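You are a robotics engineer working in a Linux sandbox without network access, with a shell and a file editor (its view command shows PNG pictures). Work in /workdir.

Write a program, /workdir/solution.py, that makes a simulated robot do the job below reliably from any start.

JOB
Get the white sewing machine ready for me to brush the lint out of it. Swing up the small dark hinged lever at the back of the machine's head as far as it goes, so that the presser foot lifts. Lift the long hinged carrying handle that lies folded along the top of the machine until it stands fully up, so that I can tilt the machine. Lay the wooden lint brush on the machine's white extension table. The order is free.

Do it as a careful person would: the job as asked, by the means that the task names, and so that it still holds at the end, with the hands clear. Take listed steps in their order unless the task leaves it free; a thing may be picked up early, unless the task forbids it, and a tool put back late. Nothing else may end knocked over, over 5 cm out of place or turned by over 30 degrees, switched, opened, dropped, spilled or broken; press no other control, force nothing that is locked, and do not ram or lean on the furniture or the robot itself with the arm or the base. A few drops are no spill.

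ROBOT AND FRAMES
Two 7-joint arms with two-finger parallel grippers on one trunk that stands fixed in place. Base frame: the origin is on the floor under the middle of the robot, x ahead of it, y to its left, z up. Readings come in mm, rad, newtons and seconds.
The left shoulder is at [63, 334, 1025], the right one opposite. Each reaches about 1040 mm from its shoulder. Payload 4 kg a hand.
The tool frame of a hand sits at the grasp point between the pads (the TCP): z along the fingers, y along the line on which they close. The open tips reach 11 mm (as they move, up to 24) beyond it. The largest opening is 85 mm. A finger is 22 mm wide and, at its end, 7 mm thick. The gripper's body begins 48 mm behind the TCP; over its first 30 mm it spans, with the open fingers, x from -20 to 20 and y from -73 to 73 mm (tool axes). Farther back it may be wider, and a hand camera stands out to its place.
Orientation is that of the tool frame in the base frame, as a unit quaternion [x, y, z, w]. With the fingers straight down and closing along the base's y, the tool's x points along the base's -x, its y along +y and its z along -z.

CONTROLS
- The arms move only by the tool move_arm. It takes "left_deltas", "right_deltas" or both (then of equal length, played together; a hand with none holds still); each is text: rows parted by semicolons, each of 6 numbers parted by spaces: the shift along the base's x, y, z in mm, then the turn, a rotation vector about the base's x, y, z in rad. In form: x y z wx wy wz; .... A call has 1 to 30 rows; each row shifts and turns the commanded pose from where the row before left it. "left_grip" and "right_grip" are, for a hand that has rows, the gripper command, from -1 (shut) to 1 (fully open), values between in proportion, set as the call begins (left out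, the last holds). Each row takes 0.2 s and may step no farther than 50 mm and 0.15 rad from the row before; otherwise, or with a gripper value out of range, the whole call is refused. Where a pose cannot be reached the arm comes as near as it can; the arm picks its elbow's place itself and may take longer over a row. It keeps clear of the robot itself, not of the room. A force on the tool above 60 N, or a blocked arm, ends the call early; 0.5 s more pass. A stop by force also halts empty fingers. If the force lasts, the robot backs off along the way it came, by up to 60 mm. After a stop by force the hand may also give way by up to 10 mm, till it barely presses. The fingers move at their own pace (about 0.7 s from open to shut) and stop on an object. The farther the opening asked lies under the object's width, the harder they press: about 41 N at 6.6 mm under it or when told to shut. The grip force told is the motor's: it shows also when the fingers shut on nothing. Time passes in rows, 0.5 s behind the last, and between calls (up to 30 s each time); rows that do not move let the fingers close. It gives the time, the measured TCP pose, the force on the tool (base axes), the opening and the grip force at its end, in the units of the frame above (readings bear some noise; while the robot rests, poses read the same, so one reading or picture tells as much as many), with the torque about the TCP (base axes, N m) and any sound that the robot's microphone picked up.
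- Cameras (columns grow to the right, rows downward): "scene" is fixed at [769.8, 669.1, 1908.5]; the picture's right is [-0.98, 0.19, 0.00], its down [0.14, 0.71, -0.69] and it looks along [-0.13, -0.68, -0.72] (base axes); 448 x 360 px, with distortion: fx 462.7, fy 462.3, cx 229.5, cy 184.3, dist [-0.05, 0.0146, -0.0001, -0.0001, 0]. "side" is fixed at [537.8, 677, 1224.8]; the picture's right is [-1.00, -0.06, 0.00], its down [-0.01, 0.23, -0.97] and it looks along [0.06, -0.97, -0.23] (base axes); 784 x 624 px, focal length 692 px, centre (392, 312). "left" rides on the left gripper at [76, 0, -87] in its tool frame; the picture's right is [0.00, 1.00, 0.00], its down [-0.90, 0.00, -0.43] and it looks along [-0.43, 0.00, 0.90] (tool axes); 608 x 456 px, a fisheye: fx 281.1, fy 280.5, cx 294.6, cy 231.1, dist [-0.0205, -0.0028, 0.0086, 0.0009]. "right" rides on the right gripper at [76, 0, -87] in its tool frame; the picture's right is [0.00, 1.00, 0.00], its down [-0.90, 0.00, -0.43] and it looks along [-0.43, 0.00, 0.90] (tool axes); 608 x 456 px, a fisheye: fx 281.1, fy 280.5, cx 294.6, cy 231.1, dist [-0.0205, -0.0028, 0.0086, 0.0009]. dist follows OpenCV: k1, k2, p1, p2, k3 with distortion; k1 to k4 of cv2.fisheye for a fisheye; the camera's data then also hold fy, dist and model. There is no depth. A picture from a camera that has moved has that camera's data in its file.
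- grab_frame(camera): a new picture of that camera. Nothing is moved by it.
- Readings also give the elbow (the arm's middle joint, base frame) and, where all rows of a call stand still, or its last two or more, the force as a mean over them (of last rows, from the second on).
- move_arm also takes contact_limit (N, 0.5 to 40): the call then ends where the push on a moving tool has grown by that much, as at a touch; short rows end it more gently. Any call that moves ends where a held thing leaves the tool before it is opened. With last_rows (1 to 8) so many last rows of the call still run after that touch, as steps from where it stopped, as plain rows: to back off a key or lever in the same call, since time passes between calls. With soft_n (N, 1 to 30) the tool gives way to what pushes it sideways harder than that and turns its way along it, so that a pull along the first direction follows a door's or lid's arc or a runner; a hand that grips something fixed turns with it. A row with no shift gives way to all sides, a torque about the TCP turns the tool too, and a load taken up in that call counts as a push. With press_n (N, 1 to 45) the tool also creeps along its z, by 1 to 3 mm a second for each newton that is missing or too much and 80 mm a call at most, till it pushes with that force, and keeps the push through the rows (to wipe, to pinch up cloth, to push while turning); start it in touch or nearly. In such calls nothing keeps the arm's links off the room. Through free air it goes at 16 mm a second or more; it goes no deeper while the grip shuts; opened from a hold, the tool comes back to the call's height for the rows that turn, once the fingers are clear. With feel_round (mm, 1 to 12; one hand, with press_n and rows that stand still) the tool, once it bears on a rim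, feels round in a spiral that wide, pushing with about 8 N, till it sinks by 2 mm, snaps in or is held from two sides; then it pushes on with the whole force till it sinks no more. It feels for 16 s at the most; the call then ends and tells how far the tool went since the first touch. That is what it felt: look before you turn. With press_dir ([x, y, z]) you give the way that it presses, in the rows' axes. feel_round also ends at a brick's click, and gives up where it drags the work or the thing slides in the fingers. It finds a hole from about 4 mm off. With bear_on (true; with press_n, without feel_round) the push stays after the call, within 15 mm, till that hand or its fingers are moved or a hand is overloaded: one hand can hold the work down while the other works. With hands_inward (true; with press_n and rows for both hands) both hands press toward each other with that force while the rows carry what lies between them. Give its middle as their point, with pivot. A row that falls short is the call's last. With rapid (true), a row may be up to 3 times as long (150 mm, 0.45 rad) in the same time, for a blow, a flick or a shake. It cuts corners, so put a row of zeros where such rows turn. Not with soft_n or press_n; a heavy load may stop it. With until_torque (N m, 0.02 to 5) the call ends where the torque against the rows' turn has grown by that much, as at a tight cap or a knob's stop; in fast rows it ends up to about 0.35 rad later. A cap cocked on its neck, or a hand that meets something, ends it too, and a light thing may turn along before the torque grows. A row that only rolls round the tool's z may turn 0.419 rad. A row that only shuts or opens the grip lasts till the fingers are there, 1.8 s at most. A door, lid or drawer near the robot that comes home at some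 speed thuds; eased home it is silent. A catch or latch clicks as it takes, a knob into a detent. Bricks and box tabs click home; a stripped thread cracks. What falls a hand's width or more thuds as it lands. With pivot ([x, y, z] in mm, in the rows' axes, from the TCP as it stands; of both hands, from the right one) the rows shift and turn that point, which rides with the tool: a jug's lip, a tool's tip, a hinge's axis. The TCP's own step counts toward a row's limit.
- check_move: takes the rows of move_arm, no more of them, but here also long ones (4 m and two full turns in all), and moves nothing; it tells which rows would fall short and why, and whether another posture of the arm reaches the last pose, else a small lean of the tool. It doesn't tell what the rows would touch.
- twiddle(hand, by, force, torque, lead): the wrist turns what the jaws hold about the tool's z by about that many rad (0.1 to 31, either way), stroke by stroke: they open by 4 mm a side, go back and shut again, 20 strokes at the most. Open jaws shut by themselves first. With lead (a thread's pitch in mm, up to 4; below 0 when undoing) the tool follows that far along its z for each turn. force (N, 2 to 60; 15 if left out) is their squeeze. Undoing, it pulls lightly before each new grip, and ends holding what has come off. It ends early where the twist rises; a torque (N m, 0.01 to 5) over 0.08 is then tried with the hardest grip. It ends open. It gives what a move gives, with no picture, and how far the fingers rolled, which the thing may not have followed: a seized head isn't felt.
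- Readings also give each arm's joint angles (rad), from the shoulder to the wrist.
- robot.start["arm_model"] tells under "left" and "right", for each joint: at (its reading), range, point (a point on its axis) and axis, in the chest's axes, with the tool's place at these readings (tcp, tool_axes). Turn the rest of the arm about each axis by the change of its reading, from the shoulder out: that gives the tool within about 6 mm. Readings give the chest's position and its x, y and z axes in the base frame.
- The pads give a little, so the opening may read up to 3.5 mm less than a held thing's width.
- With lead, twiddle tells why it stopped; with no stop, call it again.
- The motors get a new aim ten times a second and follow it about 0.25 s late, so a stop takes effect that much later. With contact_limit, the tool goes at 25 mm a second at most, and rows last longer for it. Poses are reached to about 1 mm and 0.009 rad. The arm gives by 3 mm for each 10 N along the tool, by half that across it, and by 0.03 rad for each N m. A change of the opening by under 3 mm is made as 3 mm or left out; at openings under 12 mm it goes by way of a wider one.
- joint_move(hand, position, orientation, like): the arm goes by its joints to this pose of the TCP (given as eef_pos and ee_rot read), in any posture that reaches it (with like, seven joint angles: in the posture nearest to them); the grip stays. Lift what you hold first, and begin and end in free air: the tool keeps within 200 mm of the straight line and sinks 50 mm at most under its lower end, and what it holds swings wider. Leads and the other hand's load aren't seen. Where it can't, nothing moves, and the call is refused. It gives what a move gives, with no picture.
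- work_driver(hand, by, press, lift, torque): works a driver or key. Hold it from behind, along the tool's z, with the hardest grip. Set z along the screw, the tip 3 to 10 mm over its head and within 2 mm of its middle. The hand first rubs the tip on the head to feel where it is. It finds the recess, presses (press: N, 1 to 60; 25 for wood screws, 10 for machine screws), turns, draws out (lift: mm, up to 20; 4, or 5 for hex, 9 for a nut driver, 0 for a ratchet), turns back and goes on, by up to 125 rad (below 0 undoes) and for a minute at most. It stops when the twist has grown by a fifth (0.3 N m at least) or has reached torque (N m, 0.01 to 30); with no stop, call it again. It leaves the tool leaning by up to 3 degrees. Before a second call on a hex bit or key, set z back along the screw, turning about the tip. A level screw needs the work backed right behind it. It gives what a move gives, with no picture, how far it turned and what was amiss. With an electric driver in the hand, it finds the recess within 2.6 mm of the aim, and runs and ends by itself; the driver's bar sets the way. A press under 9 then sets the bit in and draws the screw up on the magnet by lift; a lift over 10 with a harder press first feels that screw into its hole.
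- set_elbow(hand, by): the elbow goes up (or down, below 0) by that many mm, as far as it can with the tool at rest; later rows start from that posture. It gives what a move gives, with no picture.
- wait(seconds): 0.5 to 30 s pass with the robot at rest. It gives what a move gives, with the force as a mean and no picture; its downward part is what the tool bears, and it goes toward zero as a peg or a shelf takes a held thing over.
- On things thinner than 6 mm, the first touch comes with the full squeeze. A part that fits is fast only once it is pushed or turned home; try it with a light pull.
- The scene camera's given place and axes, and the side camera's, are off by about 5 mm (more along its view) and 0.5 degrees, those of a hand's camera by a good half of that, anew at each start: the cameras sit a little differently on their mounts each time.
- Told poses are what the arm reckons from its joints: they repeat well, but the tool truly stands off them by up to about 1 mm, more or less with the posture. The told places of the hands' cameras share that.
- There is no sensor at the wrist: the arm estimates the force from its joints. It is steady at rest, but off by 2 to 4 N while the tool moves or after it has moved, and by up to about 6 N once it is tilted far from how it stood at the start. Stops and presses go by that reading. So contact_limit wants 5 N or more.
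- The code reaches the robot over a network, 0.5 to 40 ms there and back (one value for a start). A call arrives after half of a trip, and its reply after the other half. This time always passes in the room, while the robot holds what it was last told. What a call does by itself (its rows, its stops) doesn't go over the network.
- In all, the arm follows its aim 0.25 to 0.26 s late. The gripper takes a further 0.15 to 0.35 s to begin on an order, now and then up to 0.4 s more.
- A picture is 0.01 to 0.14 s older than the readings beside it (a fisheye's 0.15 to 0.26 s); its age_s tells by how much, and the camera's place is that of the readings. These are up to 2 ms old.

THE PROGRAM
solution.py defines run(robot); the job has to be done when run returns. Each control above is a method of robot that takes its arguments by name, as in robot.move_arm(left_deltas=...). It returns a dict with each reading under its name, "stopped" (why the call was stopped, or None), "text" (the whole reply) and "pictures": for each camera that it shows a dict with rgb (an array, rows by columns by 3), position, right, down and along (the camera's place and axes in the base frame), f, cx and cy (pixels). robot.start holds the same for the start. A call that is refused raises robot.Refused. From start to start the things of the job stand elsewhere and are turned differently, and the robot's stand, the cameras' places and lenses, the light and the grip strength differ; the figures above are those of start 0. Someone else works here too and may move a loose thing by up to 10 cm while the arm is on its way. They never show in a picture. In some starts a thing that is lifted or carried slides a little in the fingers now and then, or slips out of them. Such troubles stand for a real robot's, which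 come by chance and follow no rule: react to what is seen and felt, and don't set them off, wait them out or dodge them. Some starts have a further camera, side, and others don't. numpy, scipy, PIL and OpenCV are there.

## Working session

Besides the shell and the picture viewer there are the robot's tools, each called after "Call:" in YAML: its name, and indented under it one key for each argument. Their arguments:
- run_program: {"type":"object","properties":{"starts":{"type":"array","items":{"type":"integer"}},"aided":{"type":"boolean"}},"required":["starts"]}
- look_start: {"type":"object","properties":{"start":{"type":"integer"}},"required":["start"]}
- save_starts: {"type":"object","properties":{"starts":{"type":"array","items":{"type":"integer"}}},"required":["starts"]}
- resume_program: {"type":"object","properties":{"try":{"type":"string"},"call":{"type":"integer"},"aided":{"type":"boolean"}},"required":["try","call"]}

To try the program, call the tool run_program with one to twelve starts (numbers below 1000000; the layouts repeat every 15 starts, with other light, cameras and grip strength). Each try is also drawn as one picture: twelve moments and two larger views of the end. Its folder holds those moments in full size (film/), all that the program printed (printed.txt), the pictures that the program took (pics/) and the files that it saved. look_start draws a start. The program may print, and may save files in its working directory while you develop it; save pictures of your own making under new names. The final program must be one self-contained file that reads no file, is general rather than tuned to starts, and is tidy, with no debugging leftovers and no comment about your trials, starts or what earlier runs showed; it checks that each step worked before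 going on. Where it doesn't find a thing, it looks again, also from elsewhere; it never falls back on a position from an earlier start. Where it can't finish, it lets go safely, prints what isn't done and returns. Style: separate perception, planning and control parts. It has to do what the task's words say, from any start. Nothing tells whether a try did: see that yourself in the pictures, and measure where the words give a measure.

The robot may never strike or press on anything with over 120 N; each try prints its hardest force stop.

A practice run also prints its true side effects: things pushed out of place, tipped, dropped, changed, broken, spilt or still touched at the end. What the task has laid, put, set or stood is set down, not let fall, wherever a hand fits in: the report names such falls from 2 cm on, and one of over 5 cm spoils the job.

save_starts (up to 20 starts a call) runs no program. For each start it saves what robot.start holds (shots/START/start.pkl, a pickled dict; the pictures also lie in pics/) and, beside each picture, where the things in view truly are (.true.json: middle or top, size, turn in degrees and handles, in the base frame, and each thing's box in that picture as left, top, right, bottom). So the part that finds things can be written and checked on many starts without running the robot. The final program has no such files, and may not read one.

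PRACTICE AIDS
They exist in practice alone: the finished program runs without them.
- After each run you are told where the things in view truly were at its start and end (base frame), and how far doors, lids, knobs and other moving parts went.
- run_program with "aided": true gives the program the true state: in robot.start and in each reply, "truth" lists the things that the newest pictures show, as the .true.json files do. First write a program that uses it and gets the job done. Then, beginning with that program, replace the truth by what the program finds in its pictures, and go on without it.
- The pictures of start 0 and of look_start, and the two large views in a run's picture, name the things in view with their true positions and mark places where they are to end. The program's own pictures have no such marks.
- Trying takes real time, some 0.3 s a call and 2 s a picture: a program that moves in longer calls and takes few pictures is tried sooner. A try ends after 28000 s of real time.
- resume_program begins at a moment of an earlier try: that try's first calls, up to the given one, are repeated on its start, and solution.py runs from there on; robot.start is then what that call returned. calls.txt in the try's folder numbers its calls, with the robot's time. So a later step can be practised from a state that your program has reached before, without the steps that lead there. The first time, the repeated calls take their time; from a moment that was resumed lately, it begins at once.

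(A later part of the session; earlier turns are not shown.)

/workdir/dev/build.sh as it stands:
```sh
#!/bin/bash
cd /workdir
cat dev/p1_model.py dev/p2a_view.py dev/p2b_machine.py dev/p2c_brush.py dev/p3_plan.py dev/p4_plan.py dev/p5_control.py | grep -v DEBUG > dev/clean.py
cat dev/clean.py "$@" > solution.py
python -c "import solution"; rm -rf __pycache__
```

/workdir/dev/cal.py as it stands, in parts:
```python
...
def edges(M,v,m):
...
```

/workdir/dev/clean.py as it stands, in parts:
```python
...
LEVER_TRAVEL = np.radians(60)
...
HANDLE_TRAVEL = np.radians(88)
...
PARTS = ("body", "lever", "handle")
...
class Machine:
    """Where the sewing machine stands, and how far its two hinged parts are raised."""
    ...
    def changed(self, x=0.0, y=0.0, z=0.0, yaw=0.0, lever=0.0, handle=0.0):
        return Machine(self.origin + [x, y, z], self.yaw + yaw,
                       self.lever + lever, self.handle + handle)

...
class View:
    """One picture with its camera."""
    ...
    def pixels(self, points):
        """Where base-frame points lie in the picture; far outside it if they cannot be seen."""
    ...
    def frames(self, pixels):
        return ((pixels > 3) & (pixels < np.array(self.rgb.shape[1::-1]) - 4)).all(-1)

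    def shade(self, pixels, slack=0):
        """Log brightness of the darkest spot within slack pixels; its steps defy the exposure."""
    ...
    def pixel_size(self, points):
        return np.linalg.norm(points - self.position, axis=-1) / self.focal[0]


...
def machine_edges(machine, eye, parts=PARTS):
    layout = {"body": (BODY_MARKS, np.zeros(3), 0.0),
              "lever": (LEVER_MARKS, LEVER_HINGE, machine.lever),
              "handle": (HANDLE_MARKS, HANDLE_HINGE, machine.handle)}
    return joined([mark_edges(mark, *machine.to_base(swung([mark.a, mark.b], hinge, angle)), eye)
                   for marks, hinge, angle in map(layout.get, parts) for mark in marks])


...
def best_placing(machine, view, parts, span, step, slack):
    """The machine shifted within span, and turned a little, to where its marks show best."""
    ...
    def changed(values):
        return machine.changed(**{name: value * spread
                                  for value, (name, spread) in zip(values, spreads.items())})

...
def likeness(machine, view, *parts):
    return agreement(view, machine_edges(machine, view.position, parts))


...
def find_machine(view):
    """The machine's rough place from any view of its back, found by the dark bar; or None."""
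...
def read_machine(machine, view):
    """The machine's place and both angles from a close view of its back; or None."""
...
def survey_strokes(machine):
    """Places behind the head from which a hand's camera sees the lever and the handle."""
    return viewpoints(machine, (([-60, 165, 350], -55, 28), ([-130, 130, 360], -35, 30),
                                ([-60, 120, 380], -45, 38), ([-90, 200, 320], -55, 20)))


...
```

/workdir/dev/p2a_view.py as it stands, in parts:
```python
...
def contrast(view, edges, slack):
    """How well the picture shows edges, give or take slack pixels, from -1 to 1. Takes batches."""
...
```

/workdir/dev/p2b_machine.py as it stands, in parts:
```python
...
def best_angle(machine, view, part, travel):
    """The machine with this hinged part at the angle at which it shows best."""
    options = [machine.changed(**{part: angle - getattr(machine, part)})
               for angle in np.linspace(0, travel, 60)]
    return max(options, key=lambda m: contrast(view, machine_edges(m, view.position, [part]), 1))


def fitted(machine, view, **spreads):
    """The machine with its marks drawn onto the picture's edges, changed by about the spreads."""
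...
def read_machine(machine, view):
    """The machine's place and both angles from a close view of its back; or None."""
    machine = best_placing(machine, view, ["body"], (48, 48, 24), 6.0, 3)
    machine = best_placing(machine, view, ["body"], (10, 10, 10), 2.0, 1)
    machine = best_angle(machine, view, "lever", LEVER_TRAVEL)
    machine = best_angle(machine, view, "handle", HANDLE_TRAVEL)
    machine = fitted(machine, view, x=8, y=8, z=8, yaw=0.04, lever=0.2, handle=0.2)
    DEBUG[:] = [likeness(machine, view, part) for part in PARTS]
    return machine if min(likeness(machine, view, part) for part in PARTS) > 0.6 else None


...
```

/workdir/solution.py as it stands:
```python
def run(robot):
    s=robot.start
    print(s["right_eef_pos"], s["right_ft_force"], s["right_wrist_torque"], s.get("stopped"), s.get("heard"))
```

```bash
cd /workdir && dev/build.sh && cat dev/t7.py && cat runs/018_start212/pics/059_left.json | head -c 900; echo; cat > dev/t15.py <<'E'
import sys,json,glob,re,numpy as np,cv2
sys.path.insert(0,'dev')
from clean import *
from PIL import Image
def load(p):
    d=json.load(open(p[:-4]+'.json')); d['rgb']=np.array(Image.open(p).convert('RGB')); return d
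if __name__=='__main__':
    p=sys.argv[1]; o=[float(x) for x in sys.argv[2].split(',')]
    v=View(load(p))
    m=read_machine(Machine(o,0),v)
    print(m.origin-o,np.degrees([m.yaw,m.lever,m.handle]),[likeness(m,v,q) for q in PARTS], v.washed_out)
    im=cv2.resize(np.uint8(v.rgb[...,::-1]),None,fx=2,fy=2,interpolation=cv2.INTER_CUBIC)
    for mm,c in((m,(0,0,255)),(Machine(o,0,np.radians(59.6),np.radians(88)),(0,255,0))):
        for x,y in v.pixels(machine_edges(mm,v.position).points): cv2.circle(im,(int(2*x+1),int(2*y+1)),1,c,-1)
    cv2.imwrite('v/a.jpg',im)
E
python dev/t15.py runs/018_start212/pics/059_left.png 550,-100,750
```

```text
DEBUG=[]
exec(''.join(open(f'dev/{f}.py').read() for f in 'data p1_model p2a_view p2b_machine p2c_brush'.split()))
np.set_printoptions(precision=1,suppress=True,linewidth=200)
E=[];L=[];H=[];A=[];Q=[]
for s in shots(sys.argv[1]):
    if 'survey' in s['who'] and s['cam'] in HANDS:
        a=read_machine(Machine(s['origin']+[7,-9,3],0.01),View(s))
        if a is None: print(s['id'],None,DEBUG); continue
        E.append(np.append(a.origin-s['origin'],np.degrees(a.yaw))); L.append(np.degrees(a.lever)); H.append(np.degrees(a.handle)); Q.append(min(DEBUG))
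    elif 'swing_up' in s['who']: still_stands(a,View(s)); A+=DEBUG
print('mean',np.mean(E,0),'sd',np.std(E,0),'min',np.min(E,0),'max',np.max(E,0),'minQ',min(Q),'minA',np.sort(A)[:5].round(2).tolist())
for v in (L,H): v=np.array(v); print(np.percentile(v[v<30],[0,50,100]),np.percentile(v[v>30],[0,50,100]))
{"position": [467.0, 102.2, 1213.2], "right": [-0.8195, -0.573, -0.0036], "down": [-0.4584, 0.6594, -0.5959], "along": [0.3438, -0.4867, -0.8031], "f": 281.1, "cx": 294.6, "cy": 231.1, "fy": 280.5, "dist": [-0.0205, -0.0028, 0.0086, 0.0009], "model": "fisheye", "age_s": 0.182}
[-0.56943334 -1.28524697 -2.76735078] [-0.21466363 59.80241714 88.11829392] [np.float64(0.9821428571428571), np.float64(1.0), np.float64(0.8888888888888888)] False
```

View /workdir/v/a.jpg

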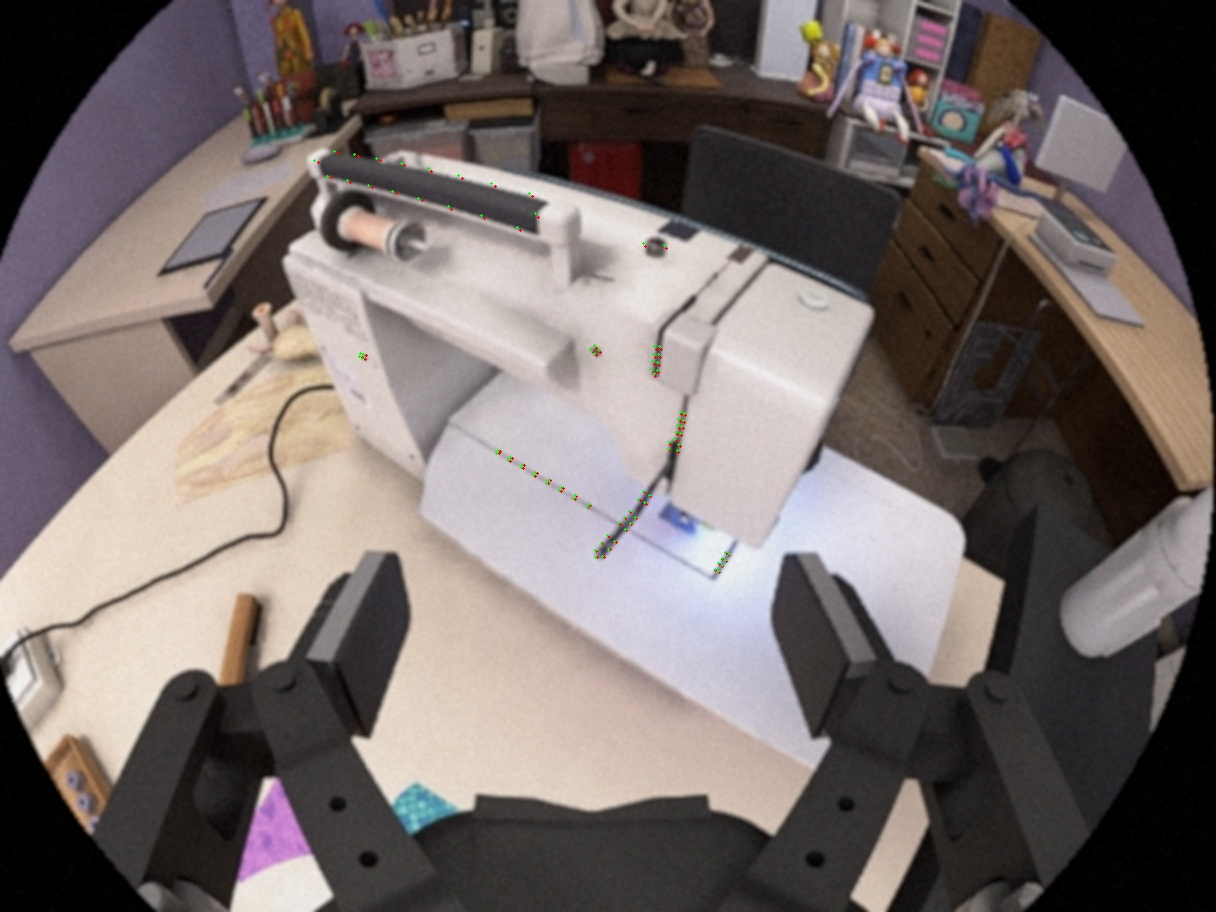

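```bash
cd /workdir && nproc && cat > dev/t16.py <<'E'
import sys; sys.path.insert(0,'dev')
from t15 import *
np.set_printoptions(precision=1,suppress=True,linewidth=200)
P='runs/018_start212/pics/'
o=np.array([550,-100,750.])
m=find_machine(View(load(P+'001_scene.png')))
for n in ('011_left','037_right','059_left','077_left'):
    v=View(load(P+n+'.png')); prev=m; m=read_machine(m,v)
    print(n,m.origin-o,np.degrees([m.yaw,m.lever,m.handle]),np.round([likeness(m,v,q) for q in PARTS],2).tolist())
v=View(load(P+'059_left.png')); r=np.random.default_rng(0)
for i in range(20):
    m=read_machine(Machine(o+r.normal(0,3,3),r.normal(0,.01)),v)
    print(m.origin-o,np.degrees([m.yaw,m.lever,m.handle]),np.round([likeness(m,v,q) for q in PARTS],2).tolist())
E
python dev/t16.py
```

```text
2
011_left [ 0.2 -0.2 -3.1] [-0.1  1.2  0.7] [0.95, 1.0, 1.0]
037_right [0.8 4.4 5.3] [ 0.1 59.8 -0. ] [0.91, 1.0, 1.0]
059_left [-0.5 -1.4 -2.9] [-0.2 59.9 72. ] [0.98, 1.0, 0.78]
077_left [-0.8 -1.3 -2.2] [-0.2 59.7 87.7] [0.89, 1.0, 0.94]
[-0.5 -1.4 -2.9] [-0.2 59.9 72. ] [0.98, 1.0, 0.78]
[-0.6 -1.2 -2.7] [-0.2 59.8 88.1] [0.98, 1.0, 0.89]
[-0.5 -1.3 -2.7] [-0.2 59.8 88.2] [0.98, 1.0, 0.89]
[-0.7 -1.1 -2.5] [-0.2 60.  88.1] [0.98, 1.0, 0.89]
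[-0.5 -1.3 -2.8] [-0.2 59.9 88.2] [0.98, 1.0, 0.89]
[-0.6 -1.4 -2.8] [-0.2 60.  72. ] [0.98, 1.0, 0.78]
[-0.7 -1.1 -2.6] [-0.2 59.9 88.1] [0.98, 1.0, 0.89]
[-0.6 -1.3 -2.8] [-0.2 59.8 71.9] [0.98, 1.0, 0.78]
[-0.6 -1.2 -2.7] [-0.2 59.9 88.1] [0.98, 1.0, 0.89]
[-0.6 -1.3 -2.7] [-0.2 59.8 88.2] [0.98, 1.0, 0.89]
[-0.6 -1.2 -2.7] [-0.2 60.  88.2] [0.98, 1.0, 0.89]
[-0.6 -1.2 -2.6] [-0.2 59.8 88.1] [0.98, 1.0, 0.89]
[-0.6 -1.2 -2.7] [-0.2 59.8 88.1] [0.98, 1.0, 0.89]
[-0.6 -1.3 -2.8] [-0.2 60.  72. ] [0.98, 1.0, 0.78]
[-0.6 -1.3 -2.7] [-0.2 59.9 88.2] [0.98, 1.0, 0.89]
[-0.6 -1.3 -2.9] [-0.2 59.9 71.9] [0.98, 1.0, 0.78]
[-0.6 -1.1 -2.6] [-0.2 59.9 88.2] [0.98, 1.0, 0.89]
[-0.7 -1.1 -2.5] [-0.2 59.9 88.1] [0.98, 1.0, 0.89]
[-0.6 -1.2 -2.7] [-0.2 60.  88.3] [0.98, 1.0, 0.89]
[-0.6 -1.2 -2.7] [-0.2 59.9 72. ] [0.98, 1.0, 0.78]
```

```bash
cd /workdir && cat dev/data.py; ls runs | tr '\n' ' '; grep -n "def best_angle" -A6 dev/p2b_machine.py; grep -n "def contrast" -A9 dev/p2a_view.py
```

```text
import sys,time,glob,pickle,re; sys.path[:0]=['.']
from tools_common import load, montage
import numpy as np
ORIG={n:np.array(load(n)[1]['carrying handle']['pivot'])-[190,0,272] for n in range(15)}
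def shots(pat):
    for d in sorted(glob.glob('runs/'+pat)):
        n=int(d.split('start')[1])
        for i,s in enumerate(pickle.load(open(d+'/shots.pkl','rb'))):
            s['id']=f'{d[5:]}:{i}'; s['n']=n; s['origin']=ORIG[n%15]; yield s
002_start0 003_start0 004_start0 005_start1 005_start7 006_start10 006_start14 006_start3 006_start6 008_start106 008_start107 008_start109 008_start110 008_start113 008_start116 009_start0 009_start8 010_start13 010_start16 010_start8 015_start51 015_start71 015_start97 016_start7 016_start97 017_start0 018_start210 018_start211 018_start212 018_start213 018_start214 018_start215 018_start216 018_start217 019_start212 020_start212 021_start212 022_start212 14:def best_angle(machine, view, part, travel):
15-    """The machine with this hinged part at the angle at which it shows best."""
16-    options = [machine.changed(**{part: angle - getattr(machine, part)})
17-               for angle in np.linspace(0, travel, 60)]
18-    return max(options, key=lambda m: contrast(view, machine_edges(m, view.position, [part]), 1))
19-
20-
94:def contrast(view, edges, slack):
95-    """How well the picture shows edges, give or take slack pixels, from -1 to 1. Takes batches."""
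96-    size = view.pixel_size(edges.points)[..., None]
97-    light = view.pixels(edges.points + edges.outward * size * (2 * slack + 1))
98-    dark = view.pixels(edges.points - edges.outward * np.minimum(size, edges.depth[:, None]))
99-    step = np.clip((view.shade(light, slack) - view.shade(dark, slack)) / 0.3, -1, 1)
100-    return (step * (view.frames(light) & view.frames(dark))).mean(-1)
101-
102-
103-def snap(view, edges, reach):
```

```bash
cd /workdir && cat > dev/t17.py <<'E'
import sys; sys.path[:0]=['dev','.']
import pickle,os
from tools_common import load as ld0
from t15 import *
np.set_printoptions(precision=2,suppress=True,linewidth=200)
ORIG={n:np.array(ld0(n)[1]['carrying handle']['pivot'])-[190,0,272] for n in range(15)}
def survey_pics(pat='*'):
    for p in sorted(glob.glob(f'runs/{pat}/pics/*_*t.png')):
        if re.search(r'runs/02[012]_',p): continue
        n=int(re.search(r'start(\d+)',p)[1]); o=ORIG[n%15]; d=json.load(open(p[:-4]+'.json'))
        for k,s in enumerate(survey_strokes(Machine(o,0))):
            q=s['ready'].poses[0]; c=q.point+q.axes@[76,0,-87]
            if np.linalg.norm(c-d['position'])<35 and (q.axes@[-.43,0,.9])@d['along']>.99: yield p,o,k; break
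def contrast2(view, edges, slack, full):
    size = view.pixel_size(edges.points)[..., None]
    light = view.pixels(edges.points + edges.outward * size * (2 * slack + 1))
    dark = view.pixels(edges.points - edges.outward * np.minimum(size, edges.depth[:, None]))
    step = np.clip((view.shade(light, slack) - view.shade(dark, slack)) / full, -1, 1)
    return (step * (view.frames(light) & view.frames(dark))).mean(-1)
if __name__=='__main__':
    r=np.random.default_rng(0); R=[]
    FULL=(0.3,0.45,0.6,1.0)
    for p,o,k in survey_pics():
        v=View(load(p))
        if v.washed_out: continue
        for rep in range(2):
            m=Machine(o+r.normal(0,4,3),r.normal(0,.01))
            m=best_placing(m,v,["body"],(12,12,12),6.0,3); m=best_placing(m,v,["body"],(10,10,10),2.0,1)
            out={}
            for part,tr in(('lever',LEVER_TRAVEL),('handle',HANDLE_TRAVEL)):
                A=np.linspace(0,tr,60); E=[machine_edges(m.changed(**{part:a}),v.position,[part]) for a in A]
                out[part]=np.array([[contrast2(v,e,1,f) for e in E] for f in FULL])
            R.append((p,k,out))
    pickle.dump(R,open('/tmp/R.pkl','wb')); print(len(R),np.bincount([x[1] for x in R]))
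    for part,tr in(('lever',60),('handle',88)):
        A=np.linspace(0,tr,60); M=[]
        for p,k,out in R:
            c=out[part]; t=0 if A[c[2].argmax()]<tr/2 else tr
            M.append(c[:,abs(A-t)<5].max(1)-c[:,abs(A-t)>9].max(1))
        M=np.array(M); print(part); print(np.percentile(M,[0,2,10,50],axis=0))
        for i in np.argsort(M[:,2])[:5]: print(R[i][0],R[i][1],M[i])
E
time python dev/t17.py
```

```text
328 [300  28]
lever
[[ 0.   -0.02 -0.03 -0.03]
 [ 0.01  0.07  0.08  0.06]
 [ 0.08  0.14  0.18  0.13]
 [ 0.3   0.4   0.43  0.31]]
runs/008_start109/pics/030_right.png 0 [ 0.   -0.02 -0.03 -0.03]
runs/006_start14/pics/035_left.png 0 [0.15 0.1  0.04 0.02]
runs/006_start10/pics/060_left.png 0 [0.   0.02 0.04 0.02]
runs/015_start51/pics/051_left.png 0 [0.   0.02 0.06 0.08]
runs/015_start51/pics/011_left.png 0 [0.15 0.12 0.07 0.02]
handle
[[-0.15 -0.07 -0.02 -0.  ]
 [ 0.03  0.13  0.15  0.1 ]
 [ 0.19  0.25  0.26  0.17]
 [ 0.45  0.48  0.45  0.29]]
runs/019_start212/pics/058_right.png 0 [-0.15 -0.07 -0.02 -0.  ]
runs/008_start109/pics/052_right.png 0 [-0.11 -0.02  0.03  0.04]
runs/010_start8/pics/064_left.png 0 [-0.05  0.04  0.06  0.05]
runs/018_start214/pics/057_right.png 0 [-0.02  0.07  0.1   0.08]
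runs/018_start217/pics/080_right.png 0 [0.02 0.09 0.12 0.09]
real	1m10.926s
user	1m6.997s
sys	0m3.575s
```

```bash
cd /workdir && cat > dev/t18.py <<'E'
import sys; sys.path[:0]=['dev','.']
from t17 import *
r=np.random.default_rng(0); R=[]
V=[(s,f) for s in(1,0) for f in(0.3,0.6,1.0)]
for p,o,k in survey_pics():
    v=View(load(p))
    if v.washed_out: continue
    m=Machine(o+r.normal(0,4,3),r.normal(0,.01))
    m=read_machine(m,v)
    if m is None: print(p,None); continue
    a=np.degrees([m.lever,m.handle])
    if 5<a[0]<56 or 5<a[1]<84: print(p,k,a)
    m=Machine(m.origin,m.yaw); out={}
    for part,tr in(('lever',LEVER_TRAVEL),('handle',HANDLE_TRAVEL)):
        A=np.linspace(0,tr,60); E=[machine_edges(m.changed(**{part:a}),v.position,[part]) for a in A]
        out[part]=np.array([[contrast2(v,e,*f) for e in E] for f in V])
    R.append((p,k,out))
print(V)
for part,tr in(('lever',60),('handle',88)):
    A=np.linspace(0,tr,60); M=[]
    for p,k,out in R:
        c=out[part]; t=0 if A[c[1].argmax()]<tr/2 else tr
        M.append(c[:,abs(A-t)<5].max(1)-c[:,abs(A-t)>9].max(1))
    M=np.array(M); print(part); print(np.percentile(M,[0,2,10,50],axis=0))
    for i in np.argsort(M[:,3])[:4]: print(R[i][0],R[i][1],M[i])
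E
time python dev/t18.py
```

```text
runs/019_start212/pics/095_left.png 0 [60.12 72.76]
[(1, 0.3), (1, 0.6), (1, 1.0), (0, 0.3), (0, 0.6), (0, 1.0)]
lever
[[0.11 0.15 0.09 0.26 0.14 0.08]
 [0.15 0.22 0.13 0.36 0.23 0.14]
 [0.18 0.3  0.19 0.49 0.4  0.24]
 [0.26 0.42 0.32 0.69 0.58 0.35]]
runs/018_start215/pics/012_right.png 0 [0.2  0.15 0.09 0.26 0.14 0.08]
runs/016_start7/pics/028_right.png 0 [0.19 0.18 0.11 0.26 0.2  0.12]
runs/016_start7/pics/008_right.png 0 [0.2  0.19 0.12 0.29 0.21 0.12]
runs/018_start214/pics/015_right.png 0 [0.23 0.22 0.14 0.34 0.24 0.15]
handle
[[0.21 0.25 0.17 0.12 0.08 0.05]
 [0.27 0.3  0.19 0.23 0.26 0.16]
 [0.31 0.35 0.24 0.27 0.32 0.19]
 [0.47 0.49 0.31 0.37 0.41 0.27]]
runs/018_start215/pics/086_left.png 0 [0.21 0.25 0.17 0.12 0.08 0.05]
runs/008_start110/pics/093_left.png 0 [0.29 0.34 0.26 0.23 0.37 0.25]
runs/015_start51/pics/049_left.png 0 [0.4  0.42 0.28 0.23 0.36 0.29]
runs/015_start51/pics/051_left.png 0 [0.37 0.4  0.27 0.23 0.37 0.3 ]
real	2m6.064s
user	1m58.370s
sys	0m6.996s
```

```bash
cd /workdir && python - <<'E'
def sub(f,a,b):
    s=open(f).read(); assert s.count(a)==1,(f,a); open(f,'w').write(s.replace(a,b))
sub('dev/p2b_machine.py','''    machine = best_angle(machine, view, "lever", LEVER_TRAVEL)
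    machine = best_angle(machine, view, "handle", HANDLE_TRAVEL)
    machine = fitted(machine, view, x=8, y=8, z=8, yaw=0.04, lever=0.2, handle=0.2)
''','''    for _ in range(2):      # the angles are surer once the body has been fitted closely
        machine = best_angle(machine, view, "lever", LEVER_TRAVEL)
        machine = best_angle(machine, view, "handle", HANDLE_TRAVEL)
        machine = fitted(machine, view, x=8, y=8, z=8, yaw=0.04, lever=0.2, handle=0.2)
''')
E
dev/build.sh; cat > dev/t19.py <<'E'
import sys; sys.path[:0]=['dev','.']
from t17 import *
r=np.random.default_rng(int(sys.argv[1])); E=[];A=[];Q=[]
for p,o,k in survey_pics():
    v=View(load(p))
    for rep in range(8 if 'start212' in p else 2):
        m=read_machine(Machine(o+r.normal(0,5,3),r.normal(0,.01)),v)
        if m is None: print(p,None,v.washed_out); continue
        a=np.degrees([m.lever,m.handle]); A.append(a); E.append(m.origin-o); Q.append(min(likeness(m,v,q) for q in PARTS))
        if 5<a[0]<57 or 5<a[1]<85: print(p,k,a)
A=np.array(A); print(len(A),'err',np.mean(E,0),np.std(E,0),np.abs(E).max(0),'minQ',np.sort(Q)[:6])
for v in A.T: print(np.percentile(v[v<30],[0,50,100]),np.percentile(v[v>30],[0,50,100]))
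E
export OMP_NUM_THREADS=1; python dev/t19.py 1 > /tmp/a1 & python dev/t19.py 2 > /tmp/a2; wait; cat /tmp/a1 /tmp/a2
```

```text
runs/009_start8/pics/014_right.png None True
runs/009_start8/pics/014_right.png None True
runs/009_start8/pics/019_right.png None True
runs/009_start8/pics/019_right.png None True
runs/009_start8/pics/024_right.png None True
runs/009_start8/pics/024_right.png None True
runs/009_start8/pics/029_right.png None True
runs/009_start8/pics/029_right.png None True
runs/009_start8/pics/033_right.png None True
runs/009_start8/pics/033_right.png None True
runs/009_start8/pics/038_right.png None True
runs/009_start8/pics/038_right.png None True
runs/009_start8/pics/043_right.png None True
runs/009_start8/pics/043_right.png None True
runs/009_start8/pics/048_right.png None True
runs/009_start8/pics/048_right.png None True
runs/010_start8/pics/014_right.png None True
runs/010_start8/pics/014_right.png None True
runs/018_start215/pics/093_right.png 0 [59.88 72.51]
394 err [ 0.19 -0.23  0.45] [1.98 2.39 3.32] [4.44 6.27 8.1 ] minQ [0.78 0.79 0.8  0.8  0.8  0.8 ]
[-0.4   1.07  3.69] [58.19 59.54 60.94]
[-1.86  0.09  2.24] [72.51 87.73 90.12]
runs/009_start8/pics/014_right.png None True
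runs/009_start8/pics/014_right.png None True
runs/009_start8/pics/019_right.png None True
runs/009_start8/pics/019_right.png None True
runs/009_start8/pics/024_right.png None True
runs/009_start8/pics/024_right.png None True
runs/009_start8/pics/029_right.png None True
runs/009_start8/pics/029_right.png None True
runs/009_start8/pics/033_right.png None True
runs/009_start8/pics/033_right.png None True
runs/009_start8/pics/038_right.png None True
runs/009_start8/pics/038_right.png None True
runs/009_start8/pics/043_right.png None True
runs/009_start8/pics/043_right.png None True
runs/009_start8/pics/048_right.png None True
runs/009_start8/pics/048_right.png None True
runs/010_start8/pics/014_right.png None True
runs/010_start8/pics/014_right.png None True
394 err [ 0.19 -0.23  0.45] [1.98 2.38 3.32] [4.43 6.19 8.1 ] minQ [0.78 0.79 0.8  0.8  0.8  0.8 ]
[-0.41  1.06  3.78] [58.2  59.55 60.96]
[-1.91  0.06  2.18] [86.04 87.74 90.16]
```

```bash
cd /workdir && python - <<'E'
def sub(f,a,b):
    s=open(f).read(); assert s.count(a)==1,(f,a); open(f,'w').write(s.replace(a,b))
sub('dev/p2a_view.py','''def contrast(view, edges, slack):
''','''def contrast(view, edges, slack, full_step=0.3):
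''')
sub('dev/p2a_view.py','view.shade(dark, slack)) / 0.3, -1, 1)','view.shade(dark, slack)) / full_step, -1, 1)')
sub('dev/p2b_machine.py','''    options = [machine.changed(**{part: angle - getattr(machine, part)})
               for angle in np.linspace(0, travel, 60)]
    return max(options, key=lambda m: contrast(view, machine_edges(m, view.position, [part]), 1))
''','''    def score(option):
        return contrast(view, machine_edges(option, view.position, [part]), 1, full_step=0.6)

    return max((machine.changed(**{part: angle - getattr(machine, part)})
                for angle in np.linspace(0, travel, 60)), key=score)
''')
E
dev/build.sh; sed -i "s/8 if 'start212' in p else 2/8 if re.search('start212|215.pics.093',p) else 2/; s/    v=View(load(p))/    v=View(load(p))\n    if v.washed_out: continue/" dev/t19.py
export OMP_NUM_THREADS=1; python dev/t19.py 1 > /tmp/a1 & python dev/t19.py 2 > /tmp/a2; wait; cat /tmp/a1 /tmp/a2
```

```text
400 err [ 0.21 -0.29  0.42] [1.98 2.43 3.3 ] [4.44 6.29 8.08] minQ [0.79 0.8  0.8  0.8  0.8  0.8 ]
[-0.41  1.08  3.45] [58.22 59.61 61.07]
[-1.87  0.08  2.11] [85.97 87.76 90.2 ]
400 err [ 0.21 -0.29  0.42] [1.98 2.43 3.3 ] [4.43 6.24 8.08] minQ [0.78 0.8  0.8  0.8  0.8  0.8 ]
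[-0.5   1.06  3.49] [58.29 59.62 61.04]
[-1.88  0.08  2.21] [86.03 87.75 90.19]
```

```bash
cd /workdir && dev/build.sh && awk 'length>100 {print FNR": "$0}' solution.py; md5sum solution.py; cp solution.py dev/final_candidate2.py; tail -12 solution.py
```

```text
336c89ccccbefac0c5837b282a0a9a8e  solution.py
        self.body.move(self.hand, Leg(way_up(self.body.pose(self.hand)), opening), 10)
        self.body.grip(self.hand, FULL_OPENING)


def run(robot):
    job = Job(robot)
    try:
        job.do()
    except (Setback, robot.Refused) as reason:
        print(f"Giving up: {reason}.")
    for shortfall in job.undone():
        print(f"Not done: {shortfall}.")
```

Call:
run_program:
  starts: [308,309,310,311,312,313,314,315]

```text
start 308: the program ran to its end; ended at 187 s after 87 calls; force stops 0; side effects: none; picture: runs/023_start308/film.png
truly, at the start (base frame, mm): presser foot lever middle [594.0, -126.0, 904.0], turned to 0.5 degrees (shut 0.0, open 60.0); carrying handle middle [792.0, -103.0, 1022.0], turned to -0.0 degrees (shut 0.0, open 88.0); lint brush middle [600.0, 45.0, 763.0], turned -37.0 degrees; extension table top top [450.0, -190.0, 830.0], turned 180.0 degrees; start-stop key middle [555.0, -215.0, 1041.0], slid to -0.0 (shut 0.0, open 2.0); foot pressure wheel middle [537.0, -152.0, 993.0], turned to 0.0 degrees (shut 0.0, open 90.0); thread tension knob middle [649.0, -200.0, 1044.0], turned to 60.0 degrees (shut 0.0, open 120.0); needle bar middle [581.0, -192.0, 880.0], slid to 0.0 (shut 0.0, open 27.0)
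truly, at the end (base frame, mm): presser foot lever middle [594.0, -100.0, 940.0], turned to 59.6 degrees (shut 0.0, open 60.0); carrying handle middle [792.0, -148.0, 1069.0], turned to 88.0 degrees (shut 0.0, open 88.0); lint brush middle [442.0, -175.0, 843.0], turned -70.0 degrees; extension table top top [450.0, -190.0, 830.0], turned 180.0 degrees; start-stop key middle [555.0, -215.0, 1041.0], slid to -0.0 (shut 0.0, open 2.0); thread tension knob middle [649.0, -200.0, 1044.0], turned to 60.0 degrees (shut 0.0, open 120.0); reverse key middle [610.0, -248.0, 955.0], slid to -0.0 (shut 0.0, open 2.0); foot pressure wheel middle [537.0, -152.0, 993.0], turned to 0.0 degrees (shut 0.0, open 90.0); speed slider middle [699.0, -254.0, 968.0], slid to 0.0 (shut 0.0, open 80.0)
truly, parts that move: presser foot lever turns from 0 (shut) to 60 (open) degrees: 0.5 at the start, 0.5 to 60 on the way, 59.6 at the end; carrying handle turns from 0 (shut) to 88 (open) degrees: -0 at the start, -0 to 88 on the way, 88 at the end; start-stop key slides from 0 (shut) to 2 (open) mm: -0 at the start, -0 to -0 on the way, -0 at the end; foot pressure wheel turns from 0 (shut) to 90 (open) degrees: 0 at the start, 0 to 0 on the way, 0 at the end; thread tension knob turns from 0 (shut) to 120 (open) degrees: 60 at the start, 60 to 60 on the way, 60 at the end; needle bar slides from 0 (shut) to 27 (open) mm: 0 at the start, 0 to 0.7 on the way, 0.7 at the end; presser foot slides from 0 (shut) to 9 (open) mm: 0.1 at the start, 0.1 to 9 on the way, 8.9 at the end; presser foot sole slides from 0 (shut) to 2 (open) mm: 1.8 at the start, 1.8 to 2.1 on the way, 2.1 at the end
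Setback: the brush slipped out of the fingers.

start 309: the program ran to its end; ended at 199 s after 89 calls; force stops 0; side effects: none; picture: runs/023_start309/film.png
truly, at the start (base frame, mm): presser foot lever middle [594.0, -126.0, 904.0], turned to 0.5 degrees (shut 0.0, open 60.0); carrying handle middle [792.0, -103.0, 1022.0], turned to -0.0 degrees (shut 0.0, open 88.0); lint brush middle [871.0, 150.0, 763.0], turned -13.0 degrees; extension table top top [450.0, -190.0, 830.0], turned 180.0 degrees; start-stop key middle [555.0, -215.0, 1041.0], slid to -0.0 (shut 0.0, open 2.0); foot pressure wheel middle [537.0, -152.0, 993.0], turned to 0.0 degrees (shut 0.0, open 90.0); thread tension knob middle [649.0, -200.0, 1044.0], turned to 60.0 degrees (shut 0.0, open 120.0); needle bar middle [581.0, -192.0, 880.0], slid to 0.0 (shut 0.0, open 27.0)
truly, at the end (base frame, mm): presser foot lever middle [594.0, -100.0, 940.0], turned to 59.6 degrees (shut 0.0, open 60.0); carrying handle middle [792.0, -148.0, 1069.0], turned to 88.0 degrees (shut 0.0, open 88.0); lint brush middle [444.0, -181.0, 843.0], turned -69.0 degrees; extension table top top [450.0, -190.0, 830.0], turned -180.0 degrees; start-stop key middle [555.0, -215.0, 1041.0], slid to -0.0 (shut 0.0, open 2.0); thread tension knob middle [649.0, -200.0, 1044.0], turned to 60.0 degrees (shut 0.0, open 120.0); reverse key middle [610.0, -247.0, 955.0], slid to -0.0 (shut 0.0, open 2.0); foot pressure wheel middle [537.0, -152.0, 993.0], turned to 0.0 degrees (shut 0.0, open 90.0); speed slider middle [699.0, -254.0, 968.0], slid to 0.0 (shut 0.0, open 80.0)
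truly, parts that move: presser foot lever turns from 0 (shut) to 60 (open) degrees: 0.5 at the start, 0.5 to 60 on the way, 59.6 at the end; carrying handle turns from 0 (shut) to 88 (open) degrees: -0 at the start, -0 to 88 on the way, 88 at the end; start-stop key slides from 0 (shut) to 2 (open) mm: -0 at the start, -0 to -0 on the way, -0 at the end; foot pressure wheel turns from 0 (shut) to 90 (open) degrees: 0 at the start, 0 to 0 on the way, 0 at the end; thread tension knob turns from 0 (shut) to 120 (open) degrees: 60 at the start, 60 to 60 on the way, 60 at the end; needle bar slides from 0 (shut) to 27 (open) mm: 0 at the start, 0 to 0.7 on the way, 0.7 at the end; presser foot slides from 0 (shut) to 9 (open) mm: 0.1 at the start, 0.1 to 9 on the way, 8.9 at the end; presser foot sole slides from 0 (shut) to 2 (open) mm: 1.8 at the start, 1.8 to 2.1 on the way, 2.1 at the end
Setback: the brush slipped out of the fingers.

start 310: the program ran to its end; ended at 171 s after 71 calls; force stops 0; side effects: none; picture: runs/023_start310/film.png
truly, at the start (base frame, mm): presser foot lever middle [694.0, -126.0, 904.0], turned to 0.5 degrees (shut 0.0, open 60.0); carrying handle middle [892.0, -103.0, 1022.0], turned to -0.0 degrees (shut 0.0, open 88.0); lint brush middle [722.0, 51.0, 763.0], turned 45.0 degrees; extension table top top [550.0, -190.0, 830.0], turned 180.0 degrees; start-stop key middle [655.0, -215.0, 1041.0], slid to -0.0 (shut 0.0, open 2.0); foot pressure wheel middle [637.0, -152.0, 993.0], turned to 0.0 degrees (shut 0.0, open 90.0); thread tension knob middle [749.0, -200.0, 1044.0], turned to 60.0 degrees (shut 0.0, open 120.0)
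truly, at the end (base frame, mm): presser foot lever middle [694.0, -100.0, 940.0], turned to 59.6 degrees (shut 0.0, open 60.0); carrying handle middle [892.0, -148.0, 1069.0], turned to 88.0 degrees (shut 0.0, open 88.0); lint brush middle [532.0, -177.0, 843.0], turned 33.0 degrees; extension table top top [550.0, -190.0, 830.0], turned 180.0 degrees; start-stop key middle [655.0, -215.0, 1041.0], slid to -0.0 (shut 0.0, open 2.0)
truly, parts that move: presser foot lever turns from 0 (shut) to 60 (open) degrees: 0.5 at the start, 0.5 to 60 on the way, 59.6 at the end; carrying handle turns from 0 (shut) to 88 (open) degrees: -0 at the start, -0 to 88 on the way, 88 at the end; start-stop key slides from 0 (shut) to 2 (open) mm: -0 at the start, -0 to -0 on the way, -0 at the end; foot pressure wheel turns from 0 (shut) to 90 (open) degrees: 0 at the start, 0 to 0 on the way, 0 at the end; thread tension knob turns from 0 (shut) to 120 (open) degrees: 60 at the start, 60 to 60 on the way, 60 at the end; needle bar slides from 0 (shut) to 27 (open) mm: 0 at the start, 0 to 0.7 on the way, 0.7 at the end; presser foot slides from 0 (shut) to 9 (open) mm: 0.1 at the start, 0.1 to 9 on the way, 8.9 at the end; presser foot sole slides from 0 (shut) to 2 (open) mm: 1.8 at the start, 1.8 to 2.1 on the way, 2.1 at the end

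start 311: the program ran to its end; ended at 166 s after 69 calls; force stops 0; side effects: none; picture: runs/023_start311/film.png
truly, at the start (base frame, mm): presser foot lever middle [744.0, -376.0, 904.0], turned to 0.5 degrees (shut 0.0, open 60.0); carrying handle middle [942.0, -353.0, 1022.0], turned to -0.0 degrees (shut 0.0, open 88.0); lint brush middle [881.0, -93.0, 763.0], turned -8.0 degrees; extension table top top [600.0, -440.0, 830.0], turned 180.0 degrees; foot pressure wheel middle [687.0, -402.0, 993.0], turned to 0.0 degrees (shut 0.0, open 90.0); start-stop key middle [705.0, -465.0, 1041.0], slid to -0.0 (shut 0.0, open 2.0)
truly, at the end (base frame, mm): presser foot lever middle [744.0, -350.0, 940.0], turned to 59.6 degrees (shut 0.0, open 60.0); carrying handle middle [942.0, -398.0, 1069.0], turned to 88.0 degrees (shut 0.0, open 88.0); lint brush middle [588.0, -426.0, 843.0], turned -34.0 degrees; extension table top top [600.0, -440.0, 830.0], turned 180.0 degrees; start-stop key middle [705.0, -465.0, 1041.0], slid to -0.0 (shut 0.0, open 2.0); foot pressure wheel middle [687.0, -402.0, 993.0], turned to 0.0 degrees (shut 0.0, open 90.0); thread tension knob middle [799.0, -450.0, 1044.0], turned to 60.0 degrees (shut 0.0, open 120.0)
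truly, parts that move: presser foot lever turns from 0 (shut) to 60 (open) degrees: 0.5 at the start, 0.5 to 60 on the way, 59.6 at the end; carrying handle turns from 0 (shut) to 88 (open) degrees: -0 at the start, -0 to 88 on the way, 88 at the end; foot pressure wheel turns from 0 (shut) to 90 (open) degrees: 0 at the start, 0 to 0 on the way, 0 at the end; start-stop key slides from 0 (shut) to 2 (open) mm: -0 at the start, -0 to -0 on the way, -0 at the end; thread tension knob turns from 0 (shut) to 120 (open) degrees: 60 at the start, 60 to 60 on the way, 60 at the end; needle bar slides from 0 (shut) to 27 (open) mm: 0 at the start, 0 to 0.7 on the way, 0.7 at the end; presser foot slides from 0 (shut) to 9 (open) mm: 0.1 at the start, 0.1 to 9 on the way, 8.9 at the end; presser foot sole slides from 0 (shut) to 2 (open) mm: 1.8 at the start, 1.8 to 2.1 on the way, 2.1 at the end

start 312: the program ran to its end; ended at 185 s after 80 calls; force stops 0; side effects: none; picture: runs/023_start312/film.png
truly, at the start (base frame, mm): presser foot lever middle [694.0, -326.0, 904.0], turned to 0.5 degrees (shut 0.0, open 60.0); carrying handle middle [892.0, -303.0, 1022.0], turned to -0.0 degrees (shut 0.0, open 88.0); lint brush middle [862.0, -109.0, 763.0], turned 13.0 degrees; extension table top top [550.0, -390.0, 830.0], turned 180.0 degrees; start-stop key middle [655.0, -415.0, 1041.0], slid to -0.0 (shut 0.0, open 2.0); foot pressure wheel middle [637.0, -352.0, 993.0], turned to 0.0 degrees (shut 0.0, open 90.0)
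truly, at the end (base frame, mm): presser foot lever middle [694.0, -300.0, 940.0], turned to 59.6 degrees (shut 0.0, open 60.0); carrying handle middle [892.0, -348.0, 1069.0], turned to 88.0 degrees (shut 0.0, open 88.0); lint brush middle [537.0, -376.0, 843.0], turned -59.0 degrees; extension table top top [550.0, -390.0, 830.0], turned 180.0 degrees; start-stop key middle [655.0, -415.0, 1041.0], slid to -0.0 (shut 0.0, open 2.0); foot pressure wheel middle [637.0, -352.0, 993.0], turned to 0.0 degrees (shut 0.0, open 90.0); thread tension knob middle [749.0, -400.0, 1044.0], turned to 60.0 degrees (shut 0.0, open 120.0)
truly, parts that move: presser foot lever turns from 0 (shut) to 60 (open) degrees: 0.5 at the start, 0.5 to 60 on the way, 59.6 at the end; carrying handle turns from 0 (shut) to 88 (open) degrees: -0 at the start, -0 to 88 on the way, 88 at the end; start-stop key slides from 0 (shut) to 2 (open) mm: -0 at the start, -0 to -0 on the way, -0 at the end; foot pressure wheel turns from 0 (shut) to 90 (open) degrees: 0 at the start, 0 to 0 on the way, 0 at the end; thread tension knob turns from 0 (shut) to 120 (open) degrees: 60 at the start, 60 to 60 on the way, 60 at the end; needle bar slides from 0 (shut) to 27 (open) mm: 0 at the start, 0 to 0.6 on the way, 0.6 at the end; presser foot slides from 0 (shut) to 9 (open) mm: 0.1 at the start, 0.1 to 9 on the way, 8.9 at the end; presser foot sole slides from 0 (shut) to 2 (open) mm: 1.8 at the start, 1.8 to 2.1 on the way, 2.1 at the end
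Setback: the brush is no longer where it was seen.

start 313: the program ran to its end; ended at 231 s after 100 calls; force stops 0; side effects: none; picture: runs/023_start313/film.png
truly, at the start (base frame, mm): presser foot lever middle [594.0, -326.0, 904.0], turned to 0.5 degrees (shut 0.0, open 60.0); carrying handle middle [792.0, -303.0, 1022.0], turned to -0.0 degrees (shut 0.0, open 88.0); lint brush middle [818.0, -150.0, 763.0], turned -149.0 degrees; extension table top top [450.0, -390.0, 830.0], turned 180.0 degrees; start-stop key middle [555.0, -415.0, 1041.0], slid to -0.0 (shut 0.0, open 2.0); foot pressure wheel middle [537.0, -352.0, 993.0], turned to 0.0 degrees (shut 0.0, open 90.0); thread tension knob middle [649.0, -400.0, 1044.0], turned to 60.0 degrees (shut 0.0, open 120.0); presser foot middle [582.0, -377.0, 860.0], slid to 0.1 (shut 0.0, open 9.0); extension table middle [582.0, -391.0, 790.0], turned 180.0 degrees; upper mermaid body piece middle [578.0, -444.0, 831.0], its own corners [[594.0, -382.0, 831.0], [562.0, -382.0, 831.0], [564.0, -501.0, 831.0], [601.0, -488.0, 831.0]], 100% lying open; presser foot sole middle [582.0, -390.0, 832.0], slid to 1.8 (shut 0.0, open 2.0)
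truly, at the end (base frame, mm): presser foot lever middle [594.0, -300.0, 940.0], turned to 59.6 degrees (shut 0.0, open 60.0); carrying handle middle [792.0, -348.0, 1069.0], turned to 88.0 degrees (shut 0.0, open 88.0); lint brush middle [434.0, -372.0, 841.0], turned 147.0 degrees; extension table top top [450.0, -390.0, 830.0], turned 180.0 degrees; start-stop key middle [555.0, -415.0, 1041.0], slid to -0.0 (shut 0.0, open 2.0); foot pressure wheel middle [537.0, -352.0, 993.0], turned to 0.0 degrees (shut 0.0, open 90.0); thread tension knob middle [649.0, -400.0, 1044.0], turned to 60.0 degrees (shut 0.0, open 120.0); speed slider middle [699.0, -454.0, 968.0], slid to 0.0 (shut 0.0, open 80.0); presser foot middle [582.0, -377.0, 868.0], slid to 8.9 (shut 0.0, open 9.0); spool cap middle [793.0, -332.0, 1039.0], turned 90.0 degrees; presser foot sole middle [582.0, -390.0, 841.0], slid to 2.1 (shut 0.0, open 2.0); upper mermaid body piece middle [578.0, -444.0, 831.0], its own corners [[594.0, -382.0, 831.0], [562.0, -382.0, 831.0], [564.0, -501.0, 831.0], [601.0, -488.0, 831.0]], 100% lying open; extension table middle [582.0, -391.0, 790.0], turned 180.0 degrees
truly, parts that move: presser foot lever turns from 0 (shut) to 60 (open) degrees: 0.5 at the start, 0.5 to 60 on the way, 59.6 at the end; carrying handle turns from 0 (shut) to 88 (open) degrees: -0 at the start, -0 to 88 on the way, 88 at the end; start-stop key slides from 0 (shut) to 2 (open) mm: -0 at the start, -0 to -0 on the way, -0 at the end; foot pressure wheel turns from 0 (shut) to 90 (open) degrees: 0 at the start, 0 to 0 on the way, 0 at the end; thread tension knob turns from 0 (shut) to 120 (open) degrees: 60 at the start, 60 to 60 on the way, 60 at the end; presser foot slides from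 0 (shut) to 9 (open) mm: 0.1 at the start, 0.1 to 9 on the way, 8.9 at the end; presser foot sole slides from 0 (shut) to 2 (open) mm: 1.8 at the start, 1.8 to 2.1 on the way, 2.1 at the end; bobbin winder spindle turns from 0 (shut) to 360 (open) degrees: 0 at the start, 0 to 0 on the way, 0 at the end
Setback: the fingers missed the brush.
Setback: the brush had to be drawn away from the table first.

start 314: the program ran to its end; ended at 171 s after 71 calls; force stops 0; side effects: none; picture: runs/023_start314/film.png
truly, at the start (base frame, mm): presser foot lever middle [544.0, -276.0, 904.0], turned to 0.5 degrees (shut 0.0, open 60.0); carrying handle middle [742.0, -253.0, 1022.0], turned to -0.0 degrees (shut 0.0, open 88.0); lint brush middle [768.0, -111.0, 763.0], turned 93.0 degrees; extension table top top [400.0, -340.0, 830.0], turned 180.0 degrees; start-stop key middle [505.0, -365.0, 1041.0], slid to -0.0 (shut 0.0, open 2.0); foot pressure wheel middle [487.0, -302.0, 993.0], turned to 0.0 degrees (shut 0.0, open 90.0); thread tension knob middle [599.0, -350.0, 1044.0], turned to 60.0 degrees (shut 0.0, open 120.0); speed slider middle [649.0, -404.0, 968.0], slid to 0.0 (shut 0.0, open 80.0); presser foot middle [532.0, -327.0, 860.0], slid to 0.1 (shut 0.0, open 9.0); extension table middle [532.0, -341.0, 790.0], turned 180.0 degrees; upper mermaid body piece middle [528.0, -394.0, 831.0], its own corners [[544.0, -332.0, 831.0], [512.0, -332.0, 831.0], [514.0, -451.0, 831.0], [551.0, -438.0, 831.0]], 100% lying open; presser foot sole middle [532.0, -340.0, 832.0], slid to 1.8 (shut 0.0, open 2.0); spool cap middle [743.0, -282.0, 1039.0], turned 90.0 degrees; peach thread spool middle [778.0, -282.0, 1038.0], turned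 91.0 degrees
truly, at the end (base frame, mm): presser foot lever middle [544.0, -250.0, 940.0], turned to 59.6 degrees (shut 0.0, open 60.0); carrying handle middle [742.0, -298.0, 1069.0], turned to 88.0 degrees (shut 0.0, open 88.0); lint brush middle [388.0, -327.0, 843.0], turned 86.0 degrees; extension table top top [400.0, -341.0, 830.0], turned -180.0 degrees; thread tension knob middle [599.0, -350.0, 1044.0], turned to 60.0 degrees (shut 0.0, open 120.0); speed slider middle [649.0, -404.0, 968.0], slid to 0.0 (shut 0.0, open 80.0); spool cap middle [743.0, -282.0, 1039.0], turned 90.0 degrees; presser foot middle [532.0, -327.0, 868.0], slid to 8.9 (shut 0.0, open 9.0); upper mermaid body piece middle [528.0, -394.0, 831.0], its own corners [[544.0, -332.0, 831.0], [512.0, -332.0, 831.0], [514.0, -451.0, 831.0], [551.0, -438.0, 831.0]], 100% lying open; presser foot sole middle [532.0, -340.0, 841.0], slid to 2.1 (shut 0.0, open 2.0); peach thread spool middle [778.0, -282.0, 1038.0], turned 90.0 degrees
truly, parts that move: presser foot lever turns from 0 (shut) to 60 (open) degrees: 0.5 at the start, 0.5 to 60 on the way, 59.6 at the end; carrying handle turns from 0 (shut) to 88 (open) degrees: -0 at the start, -0 to 88 on the way, 88 at the end; start-stop key slides from 0 (shut) to 2 (open) mm: -0 at the start, -0 to -0 on the way, -0 at the end; foot pressure wheel turns from 0 (shut) to 90 (open) degrees: 0 at the start, 0 to 0 on the way, 0 at the end; thread tension knob turns from 0 (shut) to 120 (open) degrees: 60 at the start, 60 to 60 on the way, 60 at the end; speed slider slides from 0 (shut) to 80 (open) mm: 0 at the start, 0 to 0 on the way, 0 at the end; presser foot slides from 0 (shut) to 9 (open) mm: 0.1 at the start, 0.1 to 9 on the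 way, 8.9 at the end; presser foot sole slides from 0 (shut) to 2 (open) mm: 1.8 at the start, 1.8 to 2.1 on the way, 2.1 at the end

start 315: the program ran to its end; ended at 170 s after 71 calls; force stops 0; side effects: none; picture: runs/023_start315/film.png
truly, at the start (base frame, mm): presser foot lever middle [694.0, -226.0, 904.0], turned to 0.5 degrees (shut 0.0, open 60.0); carrying handle middle [892.0, -203.0, 1022.0], turned to -0.0 degrees (shut 0.0, open 88.0); lint brush middle [698.0, -43.0, 763.0], turned -10.0 degrees; extension table top top [550.0, -290.0, 830.0], turned 180.0 degrees; start-stop key middle [655.0, -315.0, 1041.0], slid to -0.0 (shut 0.0, open 2.0); foot pressure wheel middle [637.0, -252.0, 993.0], turned to 0.0 degrees (shut 0.0, open 90.0); thread tension knob middle [749.0, -300.0, 1044.0], turned to 60.0 degrees (shut 0.0, open 120.0)
truly, at the end (base frame, mm): presser foot lever middle [694.0, -200.0, 940.0], turned to 59.6 degrees (shut 0.0, open 60.0); carrying handle middle [892.0, -248.0, 1069.0], turned to 88.0 degrees (shut 0.0, open 88.0); lint brush middle [577.0, -323.0, 843.0], turned -49.0 degrees; extension table top top [550.0, -290.0, 830.0], turned 180.0 degrees; start-stop key middle [655.0, -315.0, 1041.0], slid to -0.0 (shut 0.0, open 2.0); foot pressure wheel middle [637.0, -252.0, 993.0], turned to 0.0 degrees (shut 0.0, open 90.0); thread tension knob middle [749.0, -300.0, 1044.0], turned to 60.0 degrees (shut 0.0, open 120.0)
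truly, parts that move: presser foot lever turns from 0 (shut) to 60 (open) degrees: 0.5 at the start, 0.5 to 60 on the way, 59.6 at the end; carrying handle turns from 0 (shut) to 88 (open) degrees: -0 at the start, -0 to 88 on the way, 88 at the end; start-stop key slides from 0 (shut) to 2 (open) mm: -0 at the start, -0 to -0 on the way, -0 at the end; foot pressure wheel turns from 0 (shut) to 90 (open) degrees: 0 at the start, 0 to 0 on the way, 0 at the end; thread tension knob turns from 0 (shut) to 120 (open) degrees: 60 at the start, 60 to 60 on the way, 60 at the end; needle bar slides from 0 (shut) to 27 (open) mm: 0 at the start, 0 to 0.7 on the way, 0.7 at the end; presser foot slides from 0 (shut) to 9 (open) mm: 0.1 at the start, 0.1 to 9 on the way, 8.9 at the end; presser foot sole slides from 0 (shut) to 2 (open) mm: 1.8 at the start, 1.8 to 2.1 on the way, 2.1 at the end
```

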